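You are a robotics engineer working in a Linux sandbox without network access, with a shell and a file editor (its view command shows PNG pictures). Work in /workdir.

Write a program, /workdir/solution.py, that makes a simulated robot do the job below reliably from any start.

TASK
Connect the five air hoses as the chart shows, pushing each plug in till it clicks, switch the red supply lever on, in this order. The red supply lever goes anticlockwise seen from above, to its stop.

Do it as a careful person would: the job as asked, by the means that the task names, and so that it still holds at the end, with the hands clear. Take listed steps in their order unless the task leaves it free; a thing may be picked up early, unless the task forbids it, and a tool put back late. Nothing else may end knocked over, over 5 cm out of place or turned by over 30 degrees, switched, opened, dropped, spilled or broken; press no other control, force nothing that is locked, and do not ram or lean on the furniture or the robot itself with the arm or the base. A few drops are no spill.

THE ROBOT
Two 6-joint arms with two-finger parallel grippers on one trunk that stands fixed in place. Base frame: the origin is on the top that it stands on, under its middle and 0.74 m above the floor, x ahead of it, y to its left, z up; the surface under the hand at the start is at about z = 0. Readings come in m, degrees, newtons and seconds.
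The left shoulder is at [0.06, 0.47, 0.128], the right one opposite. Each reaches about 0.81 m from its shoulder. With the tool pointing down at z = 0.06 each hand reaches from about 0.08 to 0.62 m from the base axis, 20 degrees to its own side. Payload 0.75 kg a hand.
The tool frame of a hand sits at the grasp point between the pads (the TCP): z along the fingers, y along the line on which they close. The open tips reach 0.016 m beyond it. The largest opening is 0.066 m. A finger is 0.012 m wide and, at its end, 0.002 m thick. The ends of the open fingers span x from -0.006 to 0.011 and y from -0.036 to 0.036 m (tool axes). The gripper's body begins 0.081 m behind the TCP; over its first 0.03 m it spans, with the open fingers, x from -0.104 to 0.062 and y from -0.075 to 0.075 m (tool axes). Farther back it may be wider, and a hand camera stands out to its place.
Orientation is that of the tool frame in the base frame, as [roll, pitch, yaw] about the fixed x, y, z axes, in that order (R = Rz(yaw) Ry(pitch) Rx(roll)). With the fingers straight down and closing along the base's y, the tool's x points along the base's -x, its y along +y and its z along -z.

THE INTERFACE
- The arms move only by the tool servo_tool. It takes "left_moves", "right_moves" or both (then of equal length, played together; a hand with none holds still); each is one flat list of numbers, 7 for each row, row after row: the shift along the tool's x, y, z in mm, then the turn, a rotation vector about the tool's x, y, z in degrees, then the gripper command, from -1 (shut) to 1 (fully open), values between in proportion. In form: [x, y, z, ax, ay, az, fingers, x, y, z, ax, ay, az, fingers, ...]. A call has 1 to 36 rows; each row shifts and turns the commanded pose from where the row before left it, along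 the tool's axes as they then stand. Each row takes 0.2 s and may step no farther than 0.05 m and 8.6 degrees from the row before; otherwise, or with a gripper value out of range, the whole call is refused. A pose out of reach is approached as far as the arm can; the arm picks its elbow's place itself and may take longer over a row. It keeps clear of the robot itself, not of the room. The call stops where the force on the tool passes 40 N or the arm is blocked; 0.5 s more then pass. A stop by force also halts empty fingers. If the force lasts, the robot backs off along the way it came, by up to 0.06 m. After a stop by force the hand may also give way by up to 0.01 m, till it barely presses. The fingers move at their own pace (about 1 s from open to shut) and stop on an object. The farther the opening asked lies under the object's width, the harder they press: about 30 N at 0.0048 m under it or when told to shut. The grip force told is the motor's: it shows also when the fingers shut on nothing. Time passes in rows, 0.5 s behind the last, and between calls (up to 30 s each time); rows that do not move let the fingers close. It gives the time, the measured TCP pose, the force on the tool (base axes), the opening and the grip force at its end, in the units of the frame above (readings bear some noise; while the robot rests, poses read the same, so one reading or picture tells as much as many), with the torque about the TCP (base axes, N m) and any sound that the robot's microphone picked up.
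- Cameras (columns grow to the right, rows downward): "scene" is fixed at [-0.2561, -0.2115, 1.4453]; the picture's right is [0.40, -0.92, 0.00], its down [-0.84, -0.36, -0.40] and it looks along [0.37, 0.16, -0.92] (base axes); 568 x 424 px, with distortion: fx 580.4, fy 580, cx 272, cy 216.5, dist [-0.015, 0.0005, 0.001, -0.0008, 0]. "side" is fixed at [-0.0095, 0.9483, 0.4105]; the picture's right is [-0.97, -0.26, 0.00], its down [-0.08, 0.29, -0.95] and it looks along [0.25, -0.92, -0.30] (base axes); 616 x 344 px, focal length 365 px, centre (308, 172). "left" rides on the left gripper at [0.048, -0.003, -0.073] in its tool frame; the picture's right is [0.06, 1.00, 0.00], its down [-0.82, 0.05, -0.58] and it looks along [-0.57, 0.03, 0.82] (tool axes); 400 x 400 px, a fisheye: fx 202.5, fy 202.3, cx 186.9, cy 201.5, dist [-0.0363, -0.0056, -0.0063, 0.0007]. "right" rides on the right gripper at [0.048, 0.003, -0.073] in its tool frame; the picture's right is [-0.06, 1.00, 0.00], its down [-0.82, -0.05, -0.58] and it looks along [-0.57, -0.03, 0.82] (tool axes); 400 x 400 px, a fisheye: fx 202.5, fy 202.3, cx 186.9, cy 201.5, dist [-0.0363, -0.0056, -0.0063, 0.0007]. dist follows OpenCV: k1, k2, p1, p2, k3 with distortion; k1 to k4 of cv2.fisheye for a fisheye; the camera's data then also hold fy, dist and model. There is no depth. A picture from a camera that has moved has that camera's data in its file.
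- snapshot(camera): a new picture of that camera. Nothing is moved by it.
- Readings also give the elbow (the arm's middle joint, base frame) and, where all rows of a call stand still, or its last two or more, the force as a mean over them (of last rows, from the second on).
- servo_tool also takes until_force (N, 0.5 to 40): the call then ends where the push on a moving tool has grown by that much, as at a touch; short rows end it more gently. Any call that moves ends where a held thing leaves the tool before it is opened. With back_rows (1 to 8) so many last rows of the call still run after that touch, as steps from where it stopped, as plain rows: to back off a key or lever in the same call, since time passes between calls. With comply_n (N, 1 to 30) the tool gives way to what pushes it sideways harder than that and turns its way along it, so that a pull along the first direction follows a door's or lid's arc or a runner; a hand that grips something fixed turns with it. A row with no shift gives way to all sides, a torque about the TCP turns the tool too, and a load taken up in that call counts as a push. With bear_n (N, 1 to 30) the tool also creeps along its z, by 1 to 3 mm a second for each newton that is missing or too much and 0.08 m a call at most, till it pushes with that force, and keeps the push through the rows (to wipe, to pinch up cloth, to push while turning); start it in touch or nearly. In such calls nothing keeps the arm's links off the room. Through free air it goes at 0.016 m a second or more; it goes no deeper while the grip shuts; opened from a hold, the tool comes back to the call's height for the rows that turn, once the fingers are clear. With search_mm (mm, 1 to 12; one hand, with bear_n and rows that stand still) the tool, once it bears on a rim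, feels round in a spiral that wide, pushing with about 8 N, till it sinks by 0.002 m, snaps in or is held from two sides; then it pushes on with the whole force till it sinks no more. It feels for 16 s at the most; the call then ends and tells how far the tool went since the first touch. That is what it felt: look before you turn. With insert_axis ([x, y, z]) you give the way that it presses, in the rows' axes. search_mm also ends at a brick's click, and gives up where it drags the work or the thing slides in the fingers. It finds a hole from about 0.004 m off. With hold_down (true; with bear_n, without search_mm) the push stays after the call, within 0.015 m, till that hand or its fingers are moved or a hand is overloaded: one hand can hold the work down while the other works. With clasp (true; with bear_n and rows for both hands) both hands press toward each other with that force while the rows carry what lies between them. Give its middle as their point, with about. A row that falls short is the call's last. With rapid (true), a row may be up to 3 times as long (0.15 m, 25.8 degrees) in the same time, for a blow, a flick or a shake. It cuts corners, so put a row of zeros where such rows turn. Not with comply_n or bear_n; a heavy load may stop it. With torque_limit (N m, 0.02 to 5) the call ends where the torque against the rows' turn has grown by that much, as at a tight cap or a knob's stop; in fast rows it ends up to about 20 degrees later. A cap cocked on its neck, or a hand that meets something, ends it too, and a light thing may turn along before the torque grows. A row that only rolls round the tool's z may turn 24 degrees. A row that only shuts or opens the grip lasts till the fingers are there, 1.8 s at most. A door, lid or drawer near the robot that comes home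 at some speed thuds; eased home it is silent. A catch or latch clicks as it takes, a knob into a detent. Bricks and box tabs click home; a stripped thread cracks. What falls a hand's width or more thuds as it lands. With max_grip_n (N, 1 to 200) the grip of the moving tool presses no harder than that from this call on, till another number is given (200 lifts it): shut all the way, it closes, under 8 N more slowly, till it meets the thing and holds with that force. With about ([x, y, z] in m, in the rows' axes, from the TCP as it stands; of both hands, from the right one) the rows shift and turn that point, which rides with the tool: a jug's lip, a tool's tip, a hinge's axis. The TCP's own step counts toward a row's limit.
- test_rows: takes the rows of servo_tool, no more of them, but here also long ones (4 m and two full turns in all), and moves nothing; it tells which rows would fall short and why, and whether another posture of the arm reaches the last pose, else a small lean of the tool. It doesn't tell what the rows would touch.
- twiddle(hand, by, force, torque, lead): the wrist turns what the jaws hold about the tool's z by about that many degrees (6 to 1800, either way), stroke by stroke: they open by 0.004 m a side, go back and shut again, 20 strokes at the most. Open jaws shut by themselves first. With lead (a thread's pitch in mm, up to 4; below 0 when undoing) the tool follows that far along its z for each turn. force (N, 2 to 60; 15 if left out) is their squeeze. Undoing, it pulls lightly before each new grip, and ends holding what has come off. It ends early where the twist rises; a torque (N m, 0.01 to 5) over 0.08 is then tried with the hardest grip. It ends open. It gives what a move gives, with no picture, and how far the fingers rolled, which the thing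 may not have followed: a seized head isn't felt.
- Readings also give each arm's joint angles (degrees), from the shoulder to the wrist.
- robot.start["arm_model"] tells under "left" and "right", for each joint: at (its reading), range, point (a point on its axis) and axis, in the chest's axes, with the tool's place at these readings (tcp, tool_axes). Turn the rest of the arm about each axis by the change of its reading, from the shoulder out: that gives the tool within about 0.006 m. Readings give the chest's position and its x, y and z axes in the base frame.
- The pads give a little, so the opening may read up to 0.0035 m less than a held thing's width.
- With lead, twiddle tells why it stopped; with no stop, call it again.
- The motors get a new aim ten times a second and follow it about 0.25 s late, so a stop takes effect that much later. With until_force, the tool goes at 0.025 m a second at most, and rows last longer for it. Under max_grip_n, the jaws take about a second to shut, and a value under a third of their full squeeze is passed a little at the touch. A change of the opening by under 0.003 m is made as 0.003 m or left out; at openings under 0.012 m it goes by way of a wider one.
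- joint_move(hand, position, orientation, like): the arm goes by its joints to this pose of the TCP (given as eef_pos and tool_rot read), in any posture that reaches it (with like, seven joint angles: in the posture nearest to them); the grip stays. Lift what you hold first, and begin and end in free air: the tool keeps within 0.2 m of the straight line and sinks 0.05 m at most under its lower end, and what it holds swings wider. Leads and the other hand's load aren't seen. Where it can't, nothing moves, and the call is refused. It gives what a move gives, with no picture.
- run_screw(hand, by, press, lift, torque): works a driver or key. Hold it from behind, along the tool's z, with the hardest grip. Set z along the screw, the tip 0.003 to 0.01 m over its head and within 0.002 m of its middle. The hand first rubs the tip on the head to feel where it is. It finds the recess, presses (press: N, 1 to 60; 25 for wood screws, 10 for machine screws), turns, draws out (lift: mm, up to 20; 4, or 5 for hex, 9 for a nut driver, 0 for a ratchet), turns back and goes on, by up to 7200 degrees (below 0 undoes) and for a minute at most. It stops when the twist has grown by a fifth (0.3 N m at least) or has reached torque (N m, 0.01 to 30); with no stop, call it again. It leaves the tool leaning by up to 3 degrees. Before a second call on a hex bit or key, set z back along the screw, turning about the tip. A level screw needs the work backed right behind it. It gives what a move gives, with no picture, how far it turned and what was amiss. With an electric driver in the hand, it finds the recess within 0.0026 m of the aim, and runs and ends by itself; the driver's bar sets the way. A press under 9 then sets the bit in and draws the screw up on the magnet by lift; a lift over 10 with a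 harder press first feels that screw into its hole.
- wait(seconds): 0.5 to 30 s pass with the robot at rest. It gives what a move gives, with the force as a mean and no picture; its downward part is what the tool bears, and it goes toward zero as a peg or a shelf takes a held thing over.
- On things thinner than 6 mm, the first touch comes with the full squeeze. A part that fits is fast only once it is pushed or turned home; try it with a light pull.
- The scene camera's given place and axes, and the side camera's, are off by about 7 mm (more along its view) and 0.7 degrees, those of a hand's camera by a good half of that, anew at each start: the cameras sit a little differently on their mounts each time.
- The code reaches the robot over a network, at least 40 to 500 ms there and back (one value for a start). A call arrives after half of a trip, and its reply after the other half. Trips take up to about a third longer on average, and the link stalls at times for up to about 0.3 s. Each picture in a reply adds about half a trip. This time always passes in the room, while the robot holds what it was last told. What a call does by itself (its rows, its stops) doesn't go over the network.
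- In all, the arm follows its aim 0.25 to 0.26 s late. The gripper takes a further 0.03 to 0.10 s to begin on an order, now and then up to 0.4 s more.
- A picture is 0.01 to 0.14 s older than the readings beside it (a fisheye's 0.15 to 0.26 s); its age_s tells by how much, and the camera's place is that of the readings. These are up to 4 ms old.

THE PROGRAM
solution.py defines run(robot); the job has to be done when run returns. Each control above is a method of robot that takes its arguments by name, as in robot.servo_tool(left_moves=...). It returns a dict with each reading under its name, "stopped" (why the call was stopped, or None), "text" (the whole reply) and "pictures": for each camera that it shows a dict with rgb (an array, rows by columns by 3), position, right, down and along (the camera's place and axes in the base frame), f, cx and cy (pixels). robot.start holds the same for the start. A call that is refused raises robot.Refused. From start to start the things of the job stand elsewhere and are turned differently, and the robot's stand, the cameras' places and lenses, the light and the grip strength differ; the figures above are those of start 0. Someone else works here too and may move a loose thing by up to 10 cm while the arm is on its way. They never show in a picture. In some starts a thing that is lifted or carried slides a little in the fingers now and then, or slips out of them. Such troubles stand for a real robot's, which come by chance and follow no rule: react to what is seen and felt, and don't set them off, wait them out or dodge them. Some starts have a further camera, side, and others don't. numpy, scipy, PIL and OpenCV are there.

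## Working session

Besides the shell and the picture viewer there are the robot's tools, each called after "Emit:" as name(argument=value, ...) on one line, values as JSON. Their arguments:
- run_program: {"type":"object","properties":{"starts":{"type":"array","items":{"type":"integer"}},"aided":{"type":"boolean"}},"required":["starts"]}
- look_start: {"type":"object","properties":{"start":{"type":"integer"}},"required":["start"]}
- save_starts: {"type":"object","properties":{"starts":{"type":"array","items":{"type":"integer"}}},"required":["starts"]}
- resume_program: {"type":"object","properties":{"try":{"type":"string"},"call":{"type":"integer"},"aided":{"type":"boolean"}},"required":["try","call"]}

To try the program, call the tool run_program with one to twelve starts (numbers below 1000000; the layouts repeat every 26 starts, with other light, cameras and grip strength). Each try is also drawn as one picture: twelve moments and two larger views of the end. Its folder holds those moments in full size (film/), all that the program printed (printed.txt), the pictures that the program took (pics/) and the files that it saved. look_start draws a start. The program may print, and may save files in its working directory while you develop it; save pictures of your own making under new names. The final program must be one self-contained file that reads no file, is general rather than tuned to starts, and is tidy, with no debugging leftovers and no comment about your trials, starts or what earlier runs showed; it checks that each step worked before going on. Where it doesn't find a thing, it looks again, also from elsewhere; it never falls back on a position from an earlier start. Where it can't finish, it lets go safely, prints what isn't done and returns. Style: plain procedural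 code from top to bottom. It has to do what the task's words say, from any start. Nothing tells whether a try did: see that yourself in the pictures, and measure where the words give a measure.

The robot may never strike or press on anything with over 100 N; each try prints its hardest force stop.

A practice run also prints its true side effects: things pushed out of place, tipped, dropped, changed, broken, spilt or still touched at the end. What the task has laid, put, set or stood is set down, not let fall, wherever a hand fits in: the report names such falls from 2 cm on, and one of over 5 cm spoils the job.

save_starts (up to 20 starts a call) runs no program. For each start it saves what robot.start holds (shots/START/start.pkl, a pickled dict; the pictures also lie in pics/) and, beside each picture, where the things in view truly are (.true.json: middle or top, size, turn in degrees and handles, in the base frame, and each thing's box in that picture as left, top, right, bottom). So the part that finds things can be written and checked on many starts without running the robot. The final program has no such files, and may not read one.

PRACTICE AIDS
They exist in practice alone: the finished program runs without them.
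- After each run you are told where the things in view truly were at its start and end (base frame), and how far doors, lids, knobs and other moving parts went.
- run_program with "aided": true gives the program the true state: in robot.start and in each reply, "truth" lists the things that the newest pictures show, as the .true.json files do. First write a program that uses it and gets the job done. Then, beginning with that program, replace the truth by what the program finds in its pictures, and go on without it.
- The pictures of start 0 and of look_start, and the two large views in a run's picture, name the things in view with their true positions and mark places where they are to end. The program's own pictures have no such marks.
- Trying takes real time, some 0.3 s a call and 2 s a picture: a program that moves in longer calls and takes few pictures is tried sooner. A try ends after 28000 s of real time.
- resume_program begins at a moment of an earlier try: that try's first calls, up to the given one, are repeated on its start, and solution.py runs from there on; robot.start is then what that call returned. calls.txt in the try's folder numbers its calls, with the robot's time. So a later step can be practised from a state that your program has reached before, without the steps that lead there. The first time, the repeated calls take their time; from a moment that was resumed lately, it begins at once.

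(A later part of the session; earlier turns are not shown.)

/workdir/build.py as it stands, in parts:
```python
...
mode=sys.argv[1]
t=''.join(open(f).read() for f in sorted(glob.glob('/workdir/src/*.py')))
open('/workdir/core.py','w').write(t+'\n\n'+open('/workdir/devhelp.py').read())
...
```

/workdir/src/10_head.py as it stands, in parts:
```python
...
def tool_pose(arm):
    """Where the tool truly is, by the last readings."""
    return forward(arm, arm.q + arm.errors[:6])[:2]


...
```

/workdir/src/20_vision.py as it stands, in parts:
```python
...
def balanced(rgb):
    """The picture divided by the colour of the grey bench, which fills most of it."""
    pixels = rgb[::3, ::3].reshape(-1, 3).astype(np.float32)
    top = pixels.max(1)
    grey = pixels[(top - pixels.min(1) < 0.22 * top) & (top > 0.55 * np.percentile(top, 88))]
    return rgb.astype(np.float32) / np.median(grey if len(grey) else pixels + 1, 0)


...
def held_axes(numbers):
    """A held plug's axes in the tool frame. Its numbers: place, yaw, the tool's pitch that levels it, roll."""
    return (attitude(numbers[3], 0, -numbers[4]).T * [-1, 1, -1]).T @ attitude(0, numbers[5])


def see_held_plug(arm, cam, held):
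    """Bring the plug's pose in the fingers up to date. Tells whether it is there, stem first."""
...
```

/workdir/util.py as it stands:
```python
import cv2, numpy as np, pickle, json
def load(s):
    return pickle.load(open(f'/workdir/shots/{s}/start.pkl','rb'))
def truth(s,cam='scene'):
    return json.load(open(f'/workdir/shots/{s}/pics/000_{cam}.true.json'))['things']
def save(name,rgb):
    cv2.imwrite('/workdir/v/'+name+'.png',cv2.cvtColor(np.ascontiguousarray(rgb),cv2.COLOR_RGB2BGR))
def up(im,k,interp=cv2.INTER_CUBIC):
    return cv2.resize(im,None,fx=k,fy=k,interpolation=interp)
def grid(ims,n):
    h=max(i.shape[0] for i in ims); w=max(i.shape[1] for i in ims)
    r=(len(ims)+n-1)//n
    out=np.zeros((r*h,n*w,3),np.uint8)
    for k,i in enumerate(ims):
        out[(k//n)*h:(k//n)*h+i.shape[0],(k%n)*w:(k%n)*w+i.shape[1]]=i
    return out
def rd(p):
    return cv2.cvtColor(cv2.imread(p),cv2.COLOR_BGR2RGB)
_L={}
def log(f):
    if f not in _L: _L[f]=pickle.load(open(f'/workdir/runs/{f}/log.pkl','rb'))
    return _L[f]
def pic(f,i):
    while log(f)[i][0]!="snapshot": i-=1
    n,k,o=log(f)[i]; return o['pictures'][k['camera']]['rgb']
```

```bash
cd /workdir && cat > ed.py <<'E'
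def sub(f,a,b):
    f='/workdir/src/'+f; t=open(f).read(); assert t.count(a)==1,(f,a,t.count(a)); open(f,'w').write(t.replace(a,b))
def between(f,a,b,new):
    f='/workdir/src/'+f; t=open(f).read(); i=t.index(a); j=t.index(b,i) if b else len(t); open(f,'w').write(t[:i]+new+t[j:])
H,V,C,P,A,LV,M='10_head.py','20_vision.py','30_calib.py','40_plan.py','50_act.py','60_lever.py','70_main.py'
E
cat h1.txt h2.txt; cat > t27.py <<'E'
from util import *; from core import *
import glob,sys,core
np.set_printoptions(precision=1,suppress=True,linewidth=200)
def cases(pat):
    for f in sorted(glob.glob(pat)):
        for h in pickle.load(open(f,'rb')):
            c=h['cam']; c['image']=balanced(c['rgb']); c['soft']=cv2.GaussianBlur(np.sqrt(c['image']),(0,0),0.8); yield h
def err(h,n):
    arm=h['arm']; place,axes=tool_pose(arm); d=axes@held_axes(n)[:,0]; est=place+axes@n[:3]+0.0083*d
    T=min((t for t in h['truth'] if t['name']==h['colour']+' hose plug'),key=lambda t:np.linalg.norm(t['centre']-est))
    dp=np.degrees(np.arcsin(d[2]))-(T['tilt']-90)
    return (est-T['centre'])[2]*1000,dp,(est-T['centre'])[2]*1000+20*np.radians(dp)
if __name__=='__main__':
    E=[]
    for h in cases('sets/held_012*'):
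        held=Record(arm=h['arm'],colour=h['colour'],numbers=h['before'].copy())
        ok=see_held_plug(h['arm'],h['cam'],held); e=err(h,held.numbers); E.append((*e,h['first']))
        if not ok or abs(e[1])>6 or abs(e[2])>1.8 or 'body 1.00' not in held.note: print(h['f'][-2:],h['i'],h['colour'],'first' if h['first'] else '',ok,held.note,'w%.1f'%(h['arm'].width*1000),held.numbers[:3]*1000,held.numbers[3:],'was %.0f'%h['before'][4],'zerr %.1f dp %.1f tipz %.1f'%e)
    E=np.array(E)
    for k in (1,0): e=E[(E[:,3]==k)&(abs(E[:,1])<10)]; print(k,len(e),e.mean(0).round(2)*10,e.std(0).round(2)*10)
E
sleep 100; cat h1.txt h2.txt; time python3 t27.py
```

```text
012_start0 51
012_start5 29
012_start0 51
012_start3 41
012_start5 29
call 631: servo_tool but log has snapshot
012_start12 35
t0 183 black  True score 0.43 body 1.00 hose 0.70 w15.0 [ 3.5 -0.3 13.1] [-0.1 -5.6 28.3] was 3 zerr -0.7 dp 6.6 tipz 1.6
t0 207 black first True score 0.45 body 1.00 hose 0.80 w16.8 [-4.8 -0.6 14.4] [-0.1  5.4 -4.3] was 10 zerr -2.8 dp 2.8 tipz -1.8
t0 242 black first True score 0.45 body 1.00 hose 0.80 w17.0 [ 2.1 -0.2 13.5] [ 2.2 10.1 -1.2] was 10 zerr -2.6 dp -0.2 tipz -2.7
t0 367 black first True score 0.48 body 1.00 hose 0.80 w16.8 [ 3.5 -0.3 12. ] [-1.1 10.4 -3.8] was 10 zerr -2.2 dp -0.5 tipz -2.4
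t0 530 red first True score 0.42 body 1.00 hose 1.00 w17.0 [ 1.6 -0.3 14.1] [ 0.4  8.1 -0. ] was 10 zerr -3.2 dp 2.1 tipz -2.4
t0 565 green first True score 0.50 body 0.80 hose 0.80 w17.0 [3.1 0.4 9.8] [ 0.4 10.2  0.6] was 10 zerr 0.7 dp -0.8 tipz 0.4
t0 837 black first True score 0.47 body 1.00 hose 0.75 w17.0 [ 2.9 -0.1 12.4] [-0.  10.7 -0.2] was 10 zerr -2.1 dp -1.7 tipz -2.7
12 416 blue  True score 0.42 body 1.00 hose 0.80 w17.0 [ 2.4  0.1 10.2] [-0.2  2.4  1.5] was 4 zerr 1.4 dp 3.7 tipz 2.7
12 424 blue  True score 0.41 body 1.00 hose 1.00 w17.0 [ 2.1  0.  10.5] [0.5 0.8 1.3] was 2 zerr 1.0 dp 4.9 tipz 2.7
t3 139 blue  True score 0.39 body 1.00 hose 0.90 w16.8 [ 0.2 -0.6 13.9] [ 0.4  6.3 -0.1] was 10 zerr -3.1 dp 3.1 tipz -2.0
t3 165 blue first True score 0.41 body 1.00 hose 1.00 w16.8 [-6.2  0.2 13.8] [-0.6 53.1 -1.4] was 20 zerr -4.1 dp -33.1 tipz -15.6
t3 257 green first False score 0.44 body 0.32 hose 0.00 w17.5 [ 2.   0.  10.6] [ 0. 10.  0.] was 10 zerr 0.1 dp 0.1 tipz 0.1
t3 278 green first True score 0.46 body 1.00 hose 0.80 w17.2 [ 3.4 -0.1  8. ] [ 1.3  9.7 -2.2] was 10 zerr 1.9 dp 0.7 tipz 2.1
t3 308 green  True score 0.42 body 1.00 hose 0.80 w17.2 [2.2 0.3 1.6] [  3.  -41.3  -4. ] was 1 zerr 13.8 dp 47.0 tipz 30.2
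t3 350 black first True score 0.41 body 1.00 hose 0.60 w16.8 [-0.4 -0.6 15.7] [-2.2  5.9 -0.4] was 10 zerr -3.8 dp 4.6 tipz -2.2
t3 353 black  True score 0.40 body 1.00 hose 0.60 w17.2 [ 0.7 -0.7 13.9] [ 1.6  7.7 -0.4] was 6 zerr -3.0 dp 2.5 tipz -2.1
t3 370 black  True score 0.40 body 1.00 hose 0.80 w16.8 [ 2.  -0.6 19. ] [ 0.6 -3.9 -0.7] was 8 zerr -5.0 dp 9.7 tipz -1.6
t3 399 blue first True score 0.38 body 1.00 hose 0.80 w16.8 [-4.6  0.6 13.2] [ 1.2 19.4 11. ] was 20 zerr -2.8 dp 1.3 tipz -2.3
t3 403 blue  True score 0.41 body 1.00 hose 1.00 w16.8 [-8.8  0.6 10.8] [ 5.  48.7  9.3] was 19 zerr -2.3 dp -27.8 tipz -12.0
t3 425 red first True score 0.36 body 0.72 hose 0.80 w16.8 [ 4.4 -0.6 13.5] [ -0.   -0.7 -14.1] was 0 zerr -1.4 dp 1.1 tipz -1.0
t3 516 green  True score 0.38 body 1.00 hose 0.80 w17.2 [ 3.2  0.5 16.1] [ 0.6 -7.3  1.6] was 4 zerr -1.3 dp 8.3 tipz 1.6
t3 543 blue first True score 0.42 body 1.00 hose 0.80 w14.8 [ 5.9 -0.1  5.1] [ 0.  28.5 25.7] was 10 zerr -1.3 dp -2.2 tipz -2.1
t3 641 red  True score 0.44 body 1.00 hose 0.90 w16.8 [ 1.6  0.4 13.4] [0.  6.9 2.3] was 9 zerr -3.3 dp 3.3 tipz -2.2
t3 740 yellow  True score 0.46 body 1.00 hose 0.65 w16.8 [0.7 0.1 5.5] [  3.4 -38.4  -3.2] was 4 zerr 11.7 dp 47.8 tipz 28.4
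t5 200 green  True score 0.40 body 1.00 hose 1.00 w17.0 [-5.5  0.2  2. ] [-0.2 41.1 -0. ] was 7 zerr 5.2 dp -33.6 tipz -6.5
t5 418 green  True score 0.38 body 1.00 hose 1.00 w17.0 [ 3.   0.1 17. ] [ 0.8 -1.2  1.2] was 8 zerr 0.2 dp 5.8 tipz 2.3
t5 536 red first True score 0.48 body 1.00 hose 0.80 w14.7 [ 4.3 -0.  11.4] [ 0.5  9.6 28.3] was 10 zerr -2.3 dp 0.7 tipz -2.0
1 59 [-4.7  2.7 -3.8 10. ] [12.2 16.8 10.7  0. ]
0 92 [-5.4 16.2  0.3  0. ] [10.1 22.3  9.5  0. ]
real	0m28.217s
user	0m25.860s
sys	0m2.527s
```

```bash
cd /workdir && wc -l src/*.py && cat src/10_head.py
```

```text
  355 src/10_head.py
  328 src/20_vision.py
  146 src/30_calib.py
  239 src/40_plan.py
  361 src/50_act.py
   58 src/60_lever.py
   39 src/70_main.py
 1526 total
"""Connect five air hoses as the chart shows, then switch the supply lever on.

Each hand first calibrates its joints and its camera on the ports, the plugs and its own
fingertips. Then, plug by plug: look, pick the plug from above, bring its stem onto the port's
axis by the hand camera, and push straight until it clicks. The lever comes last.
Lengths are in metres and angles in degrees; poses are true ones in the base frame.
"""
from itertools import permutations, product
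from types import SimpleNamespace as Record

import cv2
import numpy as np
from scipy.optimize import least_squares, minimize
from scipy.spatial.transform import Rotation

HANDS = ('left', 'right')
SIDE = {'left': 1, 'right': -1}

# Hue and saturation of the coloured hoses against the grey bench.
TINTS = {'green': (135, 0.53), 'blue': (218, 0.68), 'yellow': (45, 0.75), 'red': (1, 0.69)}
COLOURS = ('green', 'blue', 'yellow', 'red', 'black')

# The rail, measured from the point under the lever's pivot: x away from the robot, y to its left.
PORT_NAMES = ('START 2', 'START 1', 'SUPPLY P1', 'SUPPLY P2', 'MAIN 14', 'MAIN 1', 'MAIN 4', 'MAIN 2',
              'CYLINDER A', 'CYLINDER B')
PORT_X, PORT_Z = -0.052, 0.045
PORT_Y = (0.1400, 0.0950, 0.0255, -0.0240, -0.0945, -0.1405, -0.1865, -0.2325, -0.3060, -0.4205)
PORT_DEPTH = 0.0156
MAIN_VALVE = ((-0.042, -0.256, 0.016), (0.018, -0.072, 0.074))
RAIL_BOXES = (((-0.047, -0.545, 0.0), (0.030, 0.230, 0.015)),
              ((-0.042, -0.490, 0.0), (0.020, 0.165, 0.075)),
              ((-0.052, -0.431, 0.035), (-0.040, 0.150, 0.055)),
              ((-0.010, -0.046, 0.070), (0.010, 0.010, 0.099)),
              ((-0.020, 0.103, 0.070), (0.010, 0.133, 0.085)))
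LEVER_Z, LEVER_LENGTH = 0.091, 0.044

# A plug, along its axis from the middle of its hexagonal body.
BODY_HALF, BODY_RADIUS, LYING_Z = 0.0125, 0.009, 0.008
STEM_TIP, STEM_RADIUS, COLLAR_END, COLLAR_RADIUS = 0.0281, 0.0029, -0.0205, 0.0043
HOSE_LENGTH, BEND_RADIUS = 0.31, 0.03

# The room, and the heights at which the hands move.
WALL_Y, LANE_X, LOOP_X = -0.572, PORT_X - 0.20, PORT_X - 0.15
TIP_GAP, CARRY_Z, HOVER_Z, CRUISE_Z = 0.002, 0.058, 0.075, 0.15
LOOKOUT_PITCH = -18
BENCH_CORNER, LITTER_STEP = np.array([-0.1, -0.7]), 0.003
UP = np.array([0.0, 0.0, 1.0])

# The hand, in the tool frame.
FULL_OPENING, FINGER_TIP_Z = 0.066, 0.016
FINGER_CORNERS = np.array([[0.009, -0.033, 0.016], [0.009, 0.033, 0.016]])
FINGER_ENDS = np.array([[x, y, FINGER_TIP_Z] for x in (-0.004, 0.009) for y in (-0.0102, 0.0102)])
GRIP_X = 0.002
JOINTS = [0, 1, 3, 4, 5, 6]
JOINT_STIFFNESS = np.array([70.0, 300.0, 330.0, 78.0, 130.0, 10.0])
UPPER_ARM, FOREARM, ELBOW_OFFSET, WRIST_TO_TCP = 0.306, 0.3, 11.2, 0.2
MAX_STRETCH, MAX_WRIST_TURN, MAX_WRIST_BEND = 0.578, 169, 121
HAND_CORE = np.array([[0, -0.04, -0.085], [0, 0.04, -0.085], [0.01, 0, -0.116], [0, 0, -0.017]])
BASE_CLEARANCE = 0.152


class Unfinished(Exception):
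    """The job cannot be carried on."""


# ---------------------------------------------------------------- geometry

def unit(v):
    return v / np.linalg.norm(v, axis=-1, keepdims=True)


def wrapped(angle):
    return (angle + 180) % 360 - 180


def heading(yaw):
    return np.array([np.cos(np.radians(yaw)), np.sin(np.radians(yaw)), 0.0])


def bearing(v):
    return np.degrees(np.arctan2(v[1], v[0]))


def turn(vector):
    """Rotation matrix of a rotation vector given in radians."""
    return cv2.Rodrigues(np.asarray(vector, float))[0]


def turn_vector(matrix):
    return Rotation.from_matrix(matrix).as_rotvec()


def attitude(yaw, lean=0.0, pitch=0.0):
    """Axes whose x has this heading, rolled about x by lean and raised by pitch."""
    yaw, lean, pitch = np.radians([yaw, lean, pitch])
    return turn([0, 0, yaw]) @ turn([lean, 0, 0]) @ turn([0, -pitch, 0])


def tool_axes(angles):
    """The tool pointing down, its camera looking along the heading."""
    return attitude(*angles) * [-1, 1, -1]


def from_rail(rail, points):
    return np.asarray(points) @ attitude(rail[2]).T + [rail[0], rail[1], 0]


def to_rail(rail, points):
    return (np.asarray(points) - [rail[0], rail[1], 0]) @ attitude(rail[2])


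def port_place(rail, port):
    return from_rail(rail, [PORT_X, PORT_Y[port], PORT_Z])


def corners(box):
    return np.array([[box[i][0], box[j][1], box[k][2]] for i in (0, 1) for j in (0, 1) for k in (0, 1)])


def ring(x, radius, count=12, phase=0.0):
    """Points of a circle round the x axis."""
    a = np.radians(phase) + np.arange(count) * 2 * np.pi / count
    return np.c_[np.full(count, x), radius * np.cos(a), radius * np.sin(a)]


# ---------------------------------------------------------------- cameras

def camera_axes(cam):
    return np.array([cam['right'], cam['down'], cam['along']])


def project(cam, points):
    local = (np.asarray(points, float) - cam['position']) @ camera_axes(cam).T
    x, y, z = local[..., 0], local[..., 1], local[..., 2]
    k, r = cam.get('dist', np.zeros(5)), np.hypot(x, y) + 1e-12
    if cam.get('model') == 'fisheye':
        t = np.arctan2(r, z)
        s = t * np.polyval([k[3], k[2], k[1], k[0], 1], t * t) / r
    else:
        t = r / np.maximum(z, 1e-3)
        s = t * np.polyval([k[4], k[1], k[0], 1], t * t) / r
    return np.stack([cam['f'] * x * s + cam['cx'], cam.get('fy', cam['f']) * y * s + cam['cy']], -1)


def pixels_per_metre(cam, point):
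    return cam['f'] / np.linalg.norm(point - cam['position'])


def sample(cam, image, points):
    """The image's values where a grid of points is seen."""
    uv = project(cam, points).astype(np.float32)
    return cv2.remap(image, uv[..., 0], uv[..., 1], cv2.INTER_LINEAR)


def outline(cam, points):
    """Convex outline of these points in the picture."""
    uv = project(cam, points)
    return uv[cv2.convexHull(uv.astype(np.float32), returnPoints=False)[:, 0]]


def outside(polygon, pixels):
    """How far the pixels lie outside a convex outline; negative inside."""
    along = unit(np.roll(polygon, -1, 0) - polygon + 1e-9)
    normals = np.c_[along[:, 1], -along[:, 0]]
    return (pixels @ normals.T - (polygon * normals).sum(1)).max(-1)


# ---------------------------------------------------------------- the arms

def forward(arm, q):
    """Place, axes and Jacobian of the tool at these joint angles (radians)."""
    axes, shift, joint_points, joint_axes = np.eye(3), np.zeros(3), [], []
    for axis, point, change in zip(arm.joint_axes, arm.joint_points, q - arm.model_q):
        joint_points.append(axes @ point + shift)
        joint_axes.append(axes @ axis)
        step = turn(axis * change)
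        shift = axes @ (point - step @ point) + shift
        axes = axes @ step
    place = axes @ arm.model_place + shift
    jacobian = np.hstack([np.cross(joint_axes, place - np.array(joint_points)), joint_axes]).T
    return place, axes @ arm.model_axes, jacobian


def inverse(arm, place, axes, q):
    for _ in range(12):
        at, now, jacobian = forward(arm, q)
        error = np.r_[place - at, turn_vector(axes @ now.T)]
        if np.abs(error).max() < 2e-5:
            break
        step = np.linalg.solve(jacobian.T @ jacobian + 1e-5 * np.eye(6), jacobian.T @ error)
        q = q + step / max(1.0, np.abs(step).max() / 0.5)
    return q


def elbow_rise(wrist):
    """How far the line from the shoulder to the elbow tilts from upright toward the wrist, in radians."""
    stretch = np.linalg.norm(wrist)
    folded = (UPPER_ARM ** 2 + stretch ** 2 - FOREARM ** 2) / (2 * UPPER_ARM * stretch)
    return np.arccos(wrist[2] / stretch) - np.arccos(min(folded, 1.0))


def cramped(arm, place, axes):
    """Whether the hand would come too near the arm's base, or the folded arm lean back against the wall."""
    wrist = place - WRIST_TO_TCP * axes[:, 2] - arm.shoulder
    outward, core = heading(bearing(wrist)), place + HAND_CORE @ axes.T - arm.shoulder
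    upper_arm = (UPPER_ARM * np.sin(elbow_rise(wrist) - np.radians(ELBOW_OFFSET)) - 0.02) * outward[1]
    return (min(np.hypot(*wrist[:2]) + 0.015, np.hypot(core[:, 0], core[:, 1]).min()) < BASE_CLEARANCE
            or arm.shoulder[1] + upper_arm - 0.025 * abs(outward[0]) < WALL_Y)


def reach_left(arm, place, angles):
    """How much farther the arm could stretch at this pose; below zero where it cannot get there."""
    axes = tool_axes(angles)
    wrist = place - WRIST_TO_TCP * axes[:, 2] - arm.shoulder
    azimuth, rise = bearing(wrist), elbow_rise(wrist)
    forearm = unit(wrist - UPPER_ARM * (np.sin(rise) * heading(azimuth) + np.cos(rise) * UP)) @ axes
    roll = angles[0] - azimuth + wrapped(bearing(forearm * [-1, -1, 1]) - angles[0] + azimuth)
    if (abs(roll) > MAX_WRIST_TURN or np.degrees(np.arccos(forearm[2])) > MAX_WRIST_BEND or abs(azimuth) > 140
            or cramped(arm, place, axes)):
        return -1.0
    return MAX_STRETCH - np.linalg.norm(wrist)


def within_reach(arm, place, angles):
    """The place, shifted toward the shoulder or away from it as far as the arm needs."""
    axes = tool_axes(angles)
    wrist = place - WRIST_TO_TCP * axes[:, 2] - arm.shoulder
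    outward = heading(bearing(wrist))
    place = place + min(np.sqrt((MAX_STRETCH - 0.005) ** 2 - wrist[2] ** 2) - np.hypot(*wrist[:2]), 0) * outward
    shifted = (place + shift * outward for shift in np.arange(0, 0.25, 0.005))
    return next((at for at in shifted if not cramped(arm, at, axes)), place)


def read_pose(reply, hand):
    axes = Rotation.from_euler('xyz', reply[hand + '_tool_rot'], degrees=True).as_matrix()
    return np.array(reply[hand + '_eef_pos']), axes


def take_readings(job, reply):
    job.reply = reply
    for arm in job.arms.values():
        rough = np.radians(reply[arm.hand + '_joint angles'])[JOINTS]
        arm.q = inverse(arm, *read_pose(reply, arm.hand), rough)
        arm.force = np.array(reply[arm.hand + '_ft_force'])
        arm.width = reply[arm.hand + '_gripper_width']


def make_arm(start, hand):
    """errors: joint offsets, then the camera's shift and turn on its mount."""
    model, chest, cam = start['arm_model'][hand], np.array(start['chest position']), start['pictures'][hand]
    place, axes = read_pose(start, hand)
    model_axes = Rotation.from_matrix(np.array(model['tool_axes']).T).as_matrix()
    mount_axes = Rotation.from_matrix(camera_axes(cam) @ axes).as_matrix()
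    return Record(hand=hand, side=SIDE[hand], model_q=np.radians(model['at'])[JOINTS],
                  joint_axes=unit(np.array(model['axis'])[JOINTS]),
                  joint_points=np.array(model['point'])[JOINTS] + chest,
                  shoulder=np.array(model['point'][1]) + chest,
                  model_place=np.array(model['tcp']) + chest, model_axes=model_axes,
                  mount_place=axes.T @ (cam['position'] - place), mount_axes=mount_axes,
                  errors=np.zeros(12), command=(place, axes), place=place, angles=np.zeros(3),
                  opening=FULL_OPENING, fingers=None, corner_pixels=None, adrift=False)


def tool_pose(arm):
    """Where the tool truly is, by the last readings."""
    return forward(arm, arm.q + arm.errors[:6])[:2]


def placed_camera(arm, cam, place, axes, errors):
    """The hand's camera as it truly stands on a tool with this pose."""
    right, down, along = turn(errors[9:]) @ arm.mount_axes @ axes.T
    position = place + axes @ (arm.mount_place + errors[6:9] @ arm.mount_axes)
    return dict(cam, position=position, right=right, down=down, along=along, tool=(place, axes))


def true_camera(arm, cam, errors=None):
    errors = arm.errors if errors is None else errors
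    return placed_camera(arm, cam, *forward(arm, cam['q'] + errors[:6])[:2], errors)


def snapshot(job, arm):
    cam = dict(job.robot.snapshot(camera=arm.hand)['pictures'][arm.hand], hand=arm.hand)
    axes = Rotation.from_matrix(camera_axes(cam).T @ arm.mount_axes).as_matrix()
    cam['q'] = inverse(arm, cam['position'] - axes @ arm.mount_place, axes, arm.q)
    cam['image'] = balanced(cam['rgb'])
    cam['soft'] = cv2.GaussianBlur(np.sqrt(cam['image']), (0, 0), 0.8)
    return true_camera(arm, cam)


def play(job, arm, poses, **options):
    """Run the hand through these commanded poses, one row each. Tells whether it got through."""
    grip = float(np.clip(2 * arm.opening / FULL_OPENING - 1, -1, 1))
    for first in range(0, len(poses), 36):
        rows = []
        for place, axes in poses[first:first + 36]:
            rows += [*(arm.command[1].T @ (place - arm.command[0]) * 1000),
                     *np.degrees(turn_vector(arm.command[1].T @ axes)), grip]
            arm.command = (place, axes)
        rows = [round(float(value), 4) for value in rows]
        take_readings(job, job.robot.servo_tool(**{arm.hand + '_moves': rows}, **options))
        job.heard += str(job.reply.get('heard', ''))
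        if job.reply['stopped'] or 'out of reach' in job.reply['text']:
            print('   STOPPED', arm.hand, job.reply['time'], (job.reply['stopped'] or 'short ' + job.reply['text'].split('can: ')[1])[:100])  #dev
            arm.command, arm.adrift = read_pose(job.reply, arm.hand), True
            arm.place, arm.angles = tool_pose(arm)[0], measured_angles(arm)
            return False
    return True


def measured_angles(arm):
    axes = tool_pose(arm)[1] * [-1, 1, -1]
    yaw, lean, pitch = Rotation.from_matrix(axes).as_euler('ZXY', degrees=True)
    return np.array([arm.angles[0] + wrapped(yaw - arm.angles[0]), lean, -pitch])


def steps_between(start, end, step, degrees=8.0):
    """Commanded poses from one (excluded) to another, none farther than a row may go."""
    vector = turn_vector(end[1] @ start[1].T)
    count = int(np.ceil(max(np.linalg.norm(end[0] - start[0]) / step,
                            np.degrees(np.linalg.norm(vector)) / degrees, 1e-6)))
    return [(start[0] + (end[0] - start[0]) * t, turn(vector * t) @ start[1])
            for t in np.arange(1, count + 1) / count]


def move(job, arm, *legs, rest=0, **options):
    """Take the tool along legs of (place, angles, metres a row), then keep still for rest rows."""
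    poses, q = [arm.command], arm.q + arm.errors[:6]
    for place, angles, step in legs:
        place, angles = np.array(place, float), np.array(angles, float)
        count = int(np.ceil(max(np.linalg.norm(place - arm.place) / step,
                                np.linalg.norm(angles - arm.angles) / 7.5, 1e-6)))
        for t in np.arange(1, count + 1) / count:
            at, axes = arm.place + (place - arm.place) * t, tool_axes(arm.angles + (angles - arm.angles) * t)
            q = inverse(arm, at, axes, q)
            true, read = forward(arm, q), forward(arm, q - arm.errors[:6])
            poses += steps_between(poses[-1], (at + read[0] - true[0], read[1] @ true[1].T @ axes), 0.049, 8.5)
        arm.place, arm.angles = place, angles
    return play(job, arm, poses[1:] + poses[-1:] * rest, **options)


def set_fingers(job, arm, opening):
    arm.opening = opening
    play(job, arm, [arm.command])


def regain_command(job, arm):
    """Rows are relative, and a stop leaves their origin unknown: in free air, set it anew."""
    place, axes = arm.command
    try:
        take_readings(job, job.robot.joint_move(
            hand=arm.hand, position=place.tolist(), like=list(job.reply[arm.hand + '_joint angles']),
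            orientation=Rotation.from_matrix(axes).as_euler('xyz', degrees=True).tolist()))
        arm.adrift = bool(job.reply['stopped'])
    except job.robot.Refused as refusal:
        print('The', arm.hand, 'arm could not be set anew:', refusal)
```

```bash
cd /workdir && cat src/50_act.py
```

```text
# ---------------------------------------------------------------- looking for the plugs

def travel(job, arm, place, angles):
    """Go there over the top of everything, and round the arm's own base."""
    place, angles = np.array(place, float), np.array(angles, float)
    legs = []
    if np.linalg.norm((place - arm.place)[:2]) > 0.04 or np.abs(angles - arm.angles).max() > 25:
        start, end = (within_reach(arm, np.r_[at[:2], max(at[2], CRUISE_Z)], held)
                      for at, held in ((arm.place, arm.angles), (place, angles)))
        legs += [(np.r_[arm.place[:2], max(arm.place[2], CARRY_Z)], arm.angles, 0.03), (start, arm.angles, 0.045)]
        (near, first), (far, last) = ((np.hypot(*(at - arm.shoulder)[:2]), bearing(at - arm.shoulder)) for at in (start, end))
        for t, turned in ((0.25, 0.12), (0.5, 0.5), (0.75, 0.88), (1.0, 1.0)):
            at = arm.shoulder + (near + (far - near) * t) * heading(first + (last - first) * t)
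            at = np.array([min(at[0], max(start[0], end[0], 0.3)), at[1], start[2] + (end[2] - start[2]) * t])
            now = arm.angles + (angles - arm.angles) * turned + [(last - first) * (t - turned), 0, 0]
            legs.append((within_reach(arm, at, now), now, 0.045))
    return move(job, arm, *legs, (place, angles, 0.03), rest=2)


def park(job, arm):
    """Take the empty hand to its lookout."""
    arm.opening = FULL_OPENING
    for _ in range(3):
        if np.linalg.norm(arm.place - lookout(arm)) > 0.001 or arm.adrift:
            travel(job, arm, lookout(arm), (0, 0, LOOKOUT_PITCH))
            regain_command(job, arm)


def other_arm(job, arm):
    return job.arms['right' if arm.hand == 'left' else 'left']


def note_plugs(job, cam):
    """Add what a picture shows to what is known of the loose plugs and of the litter of hoses."""
    for plug in find_plugs(job, cam, [colour for colour in COLOURS if free_ports(job, colour)]):
        for phantom in job.phantoms:
            if phantom.colour == plug.colour and np.linalg.norm(phantom.place - plug.place) < 0.02:
                plug.doubt, plug.sharpness = plug.doubt + 0.5, plug.sharpness / 3
        job.sightings.append(plug)
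    job.litter = np.maximum(job.litter, sample(cam, cam['things'], bench_grid(0.004, LITTER_STEP)))
    job.plugs = []
    for plug in sorted(job.sightings, key=lambda plug: -plug.sharpness):
        alike = sum(other.colour == plug.colour for other in job.plugs)
        if alike < len(free_ports(job, plug.colour)) and all(
                np.linalg.norm(plug.place - other.place) > (0.028 if other.colour == plug.colour else 0.01)
                for other in job.plugs):
            job.plugs.append(plug)


def litter_at(job, place):
    row, column = np.round((place[:2] - BENCH_CORNER) / LITTER_STEP).astype(int)
    return job.litter[max(row - 7, 0):row + 8, max(column - 7, 0):column + 8].mean()


def look_round(job, last):
    """Find the loose plugs, from as many places as it takes. last is the arm that is still out over the bench."""
    job.sightings, job.litter = [], np.zeros(bench_grid(0, LITTER_STEP).shape[:2])
    views = [(last, (0.2, 0.08, 0.22), -20), (last, None, 0), (other_arm(job, last), None, 0)]
    extra = [((0.2, 0.08, 0.22), 70), ((0.29, 0.3, 0.2), 90), ((0.12, 0.17, 0.17), -100), ((0.27, 0.12, 0.17), -90),
             ((0.3, 0.42, 0.2), 0)]
    views += [(arm, place, yaw) for place, yaw in extra for arm in (other_arm(job, last), last)]
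    for count, (arm, place, yaw) in enumerate(views):
        if count >= 3 and sum(plug.doubt < (0.5 if count < 7 else 1) for plug in job.plugs) == len(PORT_Y) - len(job.seated):
            break
        if place is None:
            park(job, arm)
        else:
            park(job, other_arm(job, arm))
            arm.opening, angles = FULL_OPENING, (yaw * arm.side, 0, LOOKOUT_PITCH)
            place = np.array(place) * [1, arm.side, 1]
            place[0] = min(place[0], job.rail[0] - 0.1)
            travel(job, arm, within_reach(arm, place, angles), angles)
        note_plugs(job, snapshot(job, arm))
    print('  look', count, ' '.join('%s(%.2f,%.2f,%d)%s' % (p.colour[:3], *p.place[:2], p.yaw, '?' * bool(p.doubt >= 0.5)) for p in job.plugs))  #dev


def look_closer(job, grasp):
    """The plug as seen from just above it, following it if it has been moved; None if it is gone."""
    arm, plug = grasp.arm, grasp.plug
    park(job, other_arm(job, arm))
    arm.opening = FULL_OPENING
    for height in (HOVER_Z, 0.17):
        place = np.r_[grasp.place[:2], height]
        if room_for_hand(job, place, grasp.angles, FULL_OPENING) < 0.012:
            place[2] = max(place[2], 0.125)
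        travel(job, arm, within_reach(arm, place, grasp.angles), grasp.angles)
        mates = [other.place for other in job.plugs if other.colour == plug.colour and other is not plug]
        seen = [other for other in find_plugs(job, snapshot(job, arm), [plug.colour])
                if np.linalg.norm(other.place - plug.place) < (0.03 if height == HOVER_Z else 0.13)
                and all(np.linalg.norm(other.place - place) > 0.02 for place in mates)]
        if seen:
            closest = min(seen, key=lambda other: np.linalg.norm(other.place - plug.place))
            closest.close = arm if np.linalg.norm(closest.place - plug.place) < 0.03 else None
            return closest
    return None


def next_move(job):
    """The cheapest move, its plug checked from close by; None where there is nothing to be done."""
    moves = [move for plug in job.plugs for move in moves_for(job, plug)]
    latest = None
    for patience in range(8):
        if not moves:
            break
        best = min(moves, key=lambda move: move.cost - (1 + patience) * (move.grasp.plug is latest))
        plug = best.grasp.plug
        if plug is latest and plug.close is best.grasp.arm:
            return best
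        latest = look_closer(job, best.grasp)
        print('  closer', plug.colour, plug.place[:2].round(3), 'cost %.1f' % best.cost, '->', latest and (latest.place[:2].round(3), round(latest.yaw)))  #dev
        job.plugs = [other for other in job.plugs if other is not plug]
        moves = [move for move in moves if move.grasp.plug is not plug]
        if latest:
            job.plugs.append(latest)
            moves += moves_for(job, latest)
        else:
            job.phantoms.append(plug)
    return None


# ---------------------------------------------------------------- picking, carrying and laying down

def lowest_tip(arm):
    place, axes = tool_pose(arm)
    return (place + (FINGER_ENDS + np.sign(FINGER_ENDS) * [0, max(arm.width / 2 - BODY_RADIUS, 0), 0]) @ axes.T)[:, 2].min()


def way_down(angles):
    """The fingers go down along their own lean."""
    return tool_axes(angles)[:, 2] * [1, 1, 0] * (abs(angles[1]) > 5) - UP


def descend(job, arm, place, angles):
    """Lower the hand to a place at the bench in steps, each making up for how far it trailed the last."""
    lead = np.zeros(3)
    for height, step in ((0.028, 0.015), (0.007, 0.009), (0.0, 0.004)):
        goal = place - way_down(angles) * height
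        if not move(job, arm, (goal + lead, angles, step), rest=2):
            return False
        error = goal - tool_pose(arm)[0]
        lead += np.clip(error, -0.008, 0.008) if height > 0.01 else np.clip(error, -0.002, 0.002)
    if error[2] < -0.0015:
        return move(job, arm, (goal + lead, angles, 0.004), rest=2)
    return True


def rise(job, arm):
    place = arm.place - way_down(arm.angles) * max(CARRY_Z - arm.place[2], 0.02)
    return move(job, arm, (place, arm.angles, 0.015), rest=1)


def holding(arm):
    return 0.0125 < arm.width < 0.0215


def pick(job, grasp):
    """Take the plug from the bench and lift it. Gives what is known of it in the fingers, or None."""
    arm, angles = grasp.arm, grasp.angles
    arm.opening = grasp.opening
    if not travel(job, arm, grasp.place - way_down(angles) * 0.05, angles):
        return None
    reached = descend(job, arm, grasp.place, angles)
    print('   down', mm(tool_pose(arm)[0] - grasp.place), 'gap', mm(lowest_tip(arm)), arm.force, end=' ')  #dev
    if reached and lowest_tip(arm) < 0.0075:
        set_fingers(job, arm, 0.0)
        print('width', mm(arm.width), end=' ')  #dev
        if not holding(arm):
            set_fingers(job, arm, grasp.opening)
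    place, axes = tool_pose(arm)
    depth = (axes.T @ (grasp.plug.place - place))[2]
    rise(job, arm)
    print('lifted', mm(arm.width))  #dev
    if arm.opening == 0 and holding(arm):
        return Record(arm=arm, colour=grasp.plug.colour, grasp=grasp,
                      numbers=np.array([GRIP_X, 0, depth, 0, angles[2], 0]))
    return None


def hose_needed(job, anchor, place, yaw):
    """The length of hose from a seated plug to a plug with this pose."""
    chord = (place + COLLAR_END * heading(yaw) - anchor)[:2]
    bends = np.radians(np.abs([wrapped(bearing(chord) - job.rail[2] - 180), wrapped(bearing(chord) - yaw)]))
    return np.linalg.norm(chord) + BEND_RADIUS * (bends - np.sin(bends)).sum()


def carry(job, held, place, angles):
    """Carry the plug there, out round the front of the hoses that hang from the rail."""
    arm, anchor, legs = held.arm, anchor_of(job, held.colour), []
    start, end = to_rail(job.rail, arm.place), to_rail(job.rail, place)
    for t in np.linspace(0, 1, 8)[1:-1]:
        x, y, _ = start + (end - start) * [t, min(max(t - 0.1, 0) / 0.7, 1), 0]
        now = arm.angles + (angles - arm.angles) * t
        if abs(end[1] - start[1]) > 0.06:
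            loops = any(colour != held.colour and abs(PORT_Y[port] - y) < 0.12 for port, colour in job.seated.items())
            x = min(x, LANE_X + (0.01 if loops else 0.04)) if t < 0.8 else x
        for x in sorted(np.arange(x - 0.1, PORT_X - 0.05, 0.01), key=lambda other: abs(other - x)):
            at = from_rail(job.rail, [x, y, CARRY_Z])
            yaw = now[0] + 180 * held.grasp.reversed
            if (reach_left(arm, at, now) > 0 and room_for_hand(job, at, now, 0.02) > 0.015
                    and (anchor is None or hose_needed(job, anchor, at, yaw) < HOSE_LENGTH - 0.005)):
                legs.append((at, now, 0.025))
                break
    return move(job, arm, *legs, (place, angles, 0.02), rest=2) and holding(arm)


def let_go(job, arm):
    set_fingers(job, arm, 0.028)
    rise(job, arm)


def lay_down(job, held, spots):
    """Set the plug down on the first of these spots that the arm can reach, else right where it is."""
    arm = held.arm
    ways = ((spot.place, laying_angles(job, held.grasp, spot)) for spot in spots)
    place, angles = next((way for way in ways if way[1] is not None), (held.grasp.plug.place, held.grasp.angles))
    place = grip_place(place, angles)
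    if holding(arm) and not carry(job, held, place - way_down(angles) * (CARRY_Z - place[2]), angles):
        place, angles = np.r_[arm.place[:2], place[2]], arm.angles
    if holding(arm):
        descend(job, arm, place, angles)
    let_go(job, arm)


# ---------------------------------------------------------------- seating a plug

def seating_angles(job, held, port):
    """The tool's angles that put the held plug along the port, or None where the hand cannot stand so."""
    yaw, pitch = job.rail[2] - held.numbers[3], held.numbers[4]
    lean = seating_lean(job, held.arm, port, pitch)
    return np.array([yaw, lean, pitch]) if lean is not None and -16 < pitch < 32 else None


def line_up(job, held, goal, angles, tolerance):
    """Run the stem's tip up to the goal, always the same way so that the joints trail alike."""
    arm, axis = held.arm, heading(job.rail[2])
    place = goal - tool_axes(angles) @ tip_in_tool(held)
    for _ in range(6):
        if not move(job, arm, (place + held.lead - 0.025 * axis, angles, 0.02), (place + held.lead, angles, 0.009), rest=2):
            return False
        error = goal - stem_tip(held)
        print('   line', mm(error), mm(held.lead))  #dev
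        if np.abs(error @ attitude(job.rail[2]) * [0.4, 1, 1]).max() < tolerance:
            break
        held.lead += np.clip(error, -0.008, 0.008) * 0.85
    return holding(arm)


def find_mouth(job, cam, port):
    """The middle of the port's mouth, corrected across the line of sight by the picture."""
    expected = port_place(job.rail, port)
    for place, _, _ in find_bores(cam, job.rail, expected, 0.007, 0.007)[:1]:
        sight = unit(place - cam['position'])
        return cam['position'] + sight * (sight @ (expected - cam['position']))
    return None


def press(job, held, lined, depth, force):
    """Send the stem's tip to this depth in the port, pushing with this force. Gives the depth that it has.

    The joints are springs, so they are commanded as far beyond as the force bends them.
    """
    arm, axis = held.arm, heading(job.rail[2])
    place, _, jacobian = forward(arm, arm.q + arm.errors[:6])
    wrench = np.r_[force * axis, np.cross(stem_tip(held) - place, force * axis)]
    q = inverse(arm, lined.command[0] + (depth - lined.depth) * axis, lined.command[1], arm.q)
    pose = forward(arm, q + jacobian.T @ wrench / JOINT_STIFFNESS)[:2]
    lined.going = play(job, arm, steps_between(arm.command, pose, 0.012 if force else 0.005) + [pose] * 2)
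    print('   press %.1f %d' % (depth * 1000, force), mm((stem_tip(held) - lined.mouth) @ attitude(job.rail[2])), arm.force, mm(arm.width), 'SNAP' * ('snap' in job.heard))  #dev
    return (stem_tip(held) - lined.mouth) @ axis


def push_home(job, held, lined):
    """Feed the stem in and push until it clicks, then ease off. Gives the depth that it came to."""
    depth = press(job, held, lined, max(lined.depth, 0.008), 0)
    for force in (4, 8, 13, 18, 22, 26, 30):
        stuck_outside, missed = force > 8 and depth < 0.0045, depth > PORT_DEPTH + 0.006
        if 'snap' in job.heard or stuck_outside or missed or not lined.going or not holding(held.arm):
            break
        depth = press(job, held, lined, np.clip(depth + 0.002, 0.004, PORT_DEPTH), force)
    if lined.going:
        press(job, held, lined, min(depth, PORT_DEPTH) - 0.002, 0)
    return depth


def grip_again(job, held, lined):
    """Let a plug that sticks half way settle in the port, and take it afresh."""
    set_fingers(job, held.arm, 0.026)
    depth = (stem_tip(held) - lined.mouth) @ heading(job.rail[2])
    press(job, held, lined, depth - 0.003, 0)
    set_fingers(job, held.arm, 0.0)
    return holding(held.arm) and see_held_plug(held.arm, snapshot(job, held.arm), held)


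def seat(job, held, port):
    """Put the held plug into the port. Tells whether it clicked home."""
    arm, axis, mouth = held.arm, heading(job.rail[2]), port_place(job.rail, port)
    held.lead, job.heard = np.array([0.002, 0.0, 0.002]), ''
    angles = seating_angles(job, held, port)
    if angles is None or not carry(job, held, mouth - 0.085 * axis + 0.012 * UP, angles):
        return False
    nudges = [(0, 0), (0, -0.0025), (0, 0.0025), (0.002, 0), (-0.002, 0)]
    for _ in range(8):
        if not nudges or angles is None or not line_up(job, held, mouth - 0.018 * axis, angles, 0.003):
            break
        cam = snapshot(job, arm)
        seen = see_held_plug(arm, cam, held)
        print('   held', seen, held.note, mm(held.numbers[:3]), held.numbers[3:].round(1), check_truth(job, held))  #dev
        if not seen:
            break
        before, angles = angles, seating_angles(job, held, port)
        if angles is None or np.abs(angles - before).max() > 8:
            continue
        found = find_mouth(job, cam, port)
        print('   mouth', None if found is None else mm(found - port_place(job.rail, port)))  #dev
        mouth = mouth if found is None else found
        aim = mouth + attitude(job.rail[2]) @ [0, *nudges.pop(0)]
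        if not line_up(job, held, aim - 0.004 * axis, angles, 0.0008):
            break
        lined = Record(command=arm.command, depth=(stem_tip(held) - aim) @ axis, mouth=aim, going=True)
        depth = push_home(job, held, lined)
        for _ in range(2):
            if 'snap' not in job.heard and lined.going and 0.005 < depth < PORT_DEPTH + 0.006 and grip_again(job, held, lined):
                print('   again', held.note, mm(held.numbers[:3]), held.numbers[3:].round(1), check_truth(job, held))  #dev
                depth = push_home(job, held, lined)
        if 'snap' in job.heard:
            return True
        if not lined.going or not holding(arm):
            break
        if depth < 0.0045 and len(nudges) == 4 and depth > 0.001:
            nudges[:2] = nudges[1::-1]
    move(job, arm, (arm.place - 0.04 * axis, arm.angles, 0.01), rest=1)
    return False


def make_move(job, move):
    """Pick the plug, and seat it or lay it where it can be taken better."""
    grasp, port = move.grasp, move.port
    arm, plug = grasp.arm, grasp.plug
    print('%.0f' % job.reply['time'], arm.hand, plug.colour, plug.place[:2].round(3), grasp.angles.round(), grasp.opening, 'grasp %.1f cost %.1f' % (grasp.cost, move.cost), '->', PORT_NAMES[port] if port is not None else (move.spot.place[:2].round(3), round(move.spot.yaw)))  #dev
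    mates = [other for other in job.plugs if other.colour == plug.colour and other is not plug]
    held = pick(job, grasp)
    if held is None:
        job.failures.append(grasp)
        let_go(job, arm)
    elif port is None:
        job.shifts.append(plug.colour)
        lay_down(job, held, [move.spot])
    elif not see_held_plug(arm, snapshot(job, arm), held):
        print('   not seen', held.note)  #dev
        job.failures.append(grasp)
        lay_down(job, held, [])
    elif seat(job, held, port):
        job.seated[port] = plug.colour
        print('The', plug.colour, 'hose has clicked into', PORT_NAMES[port])
        let_go(job, arm)
    else:
        print('   NOT SEATED')  #dev
        job.misses.append((arm.hand, port))
        lay_down(job, held, resting_places(job, plug, mates))
```

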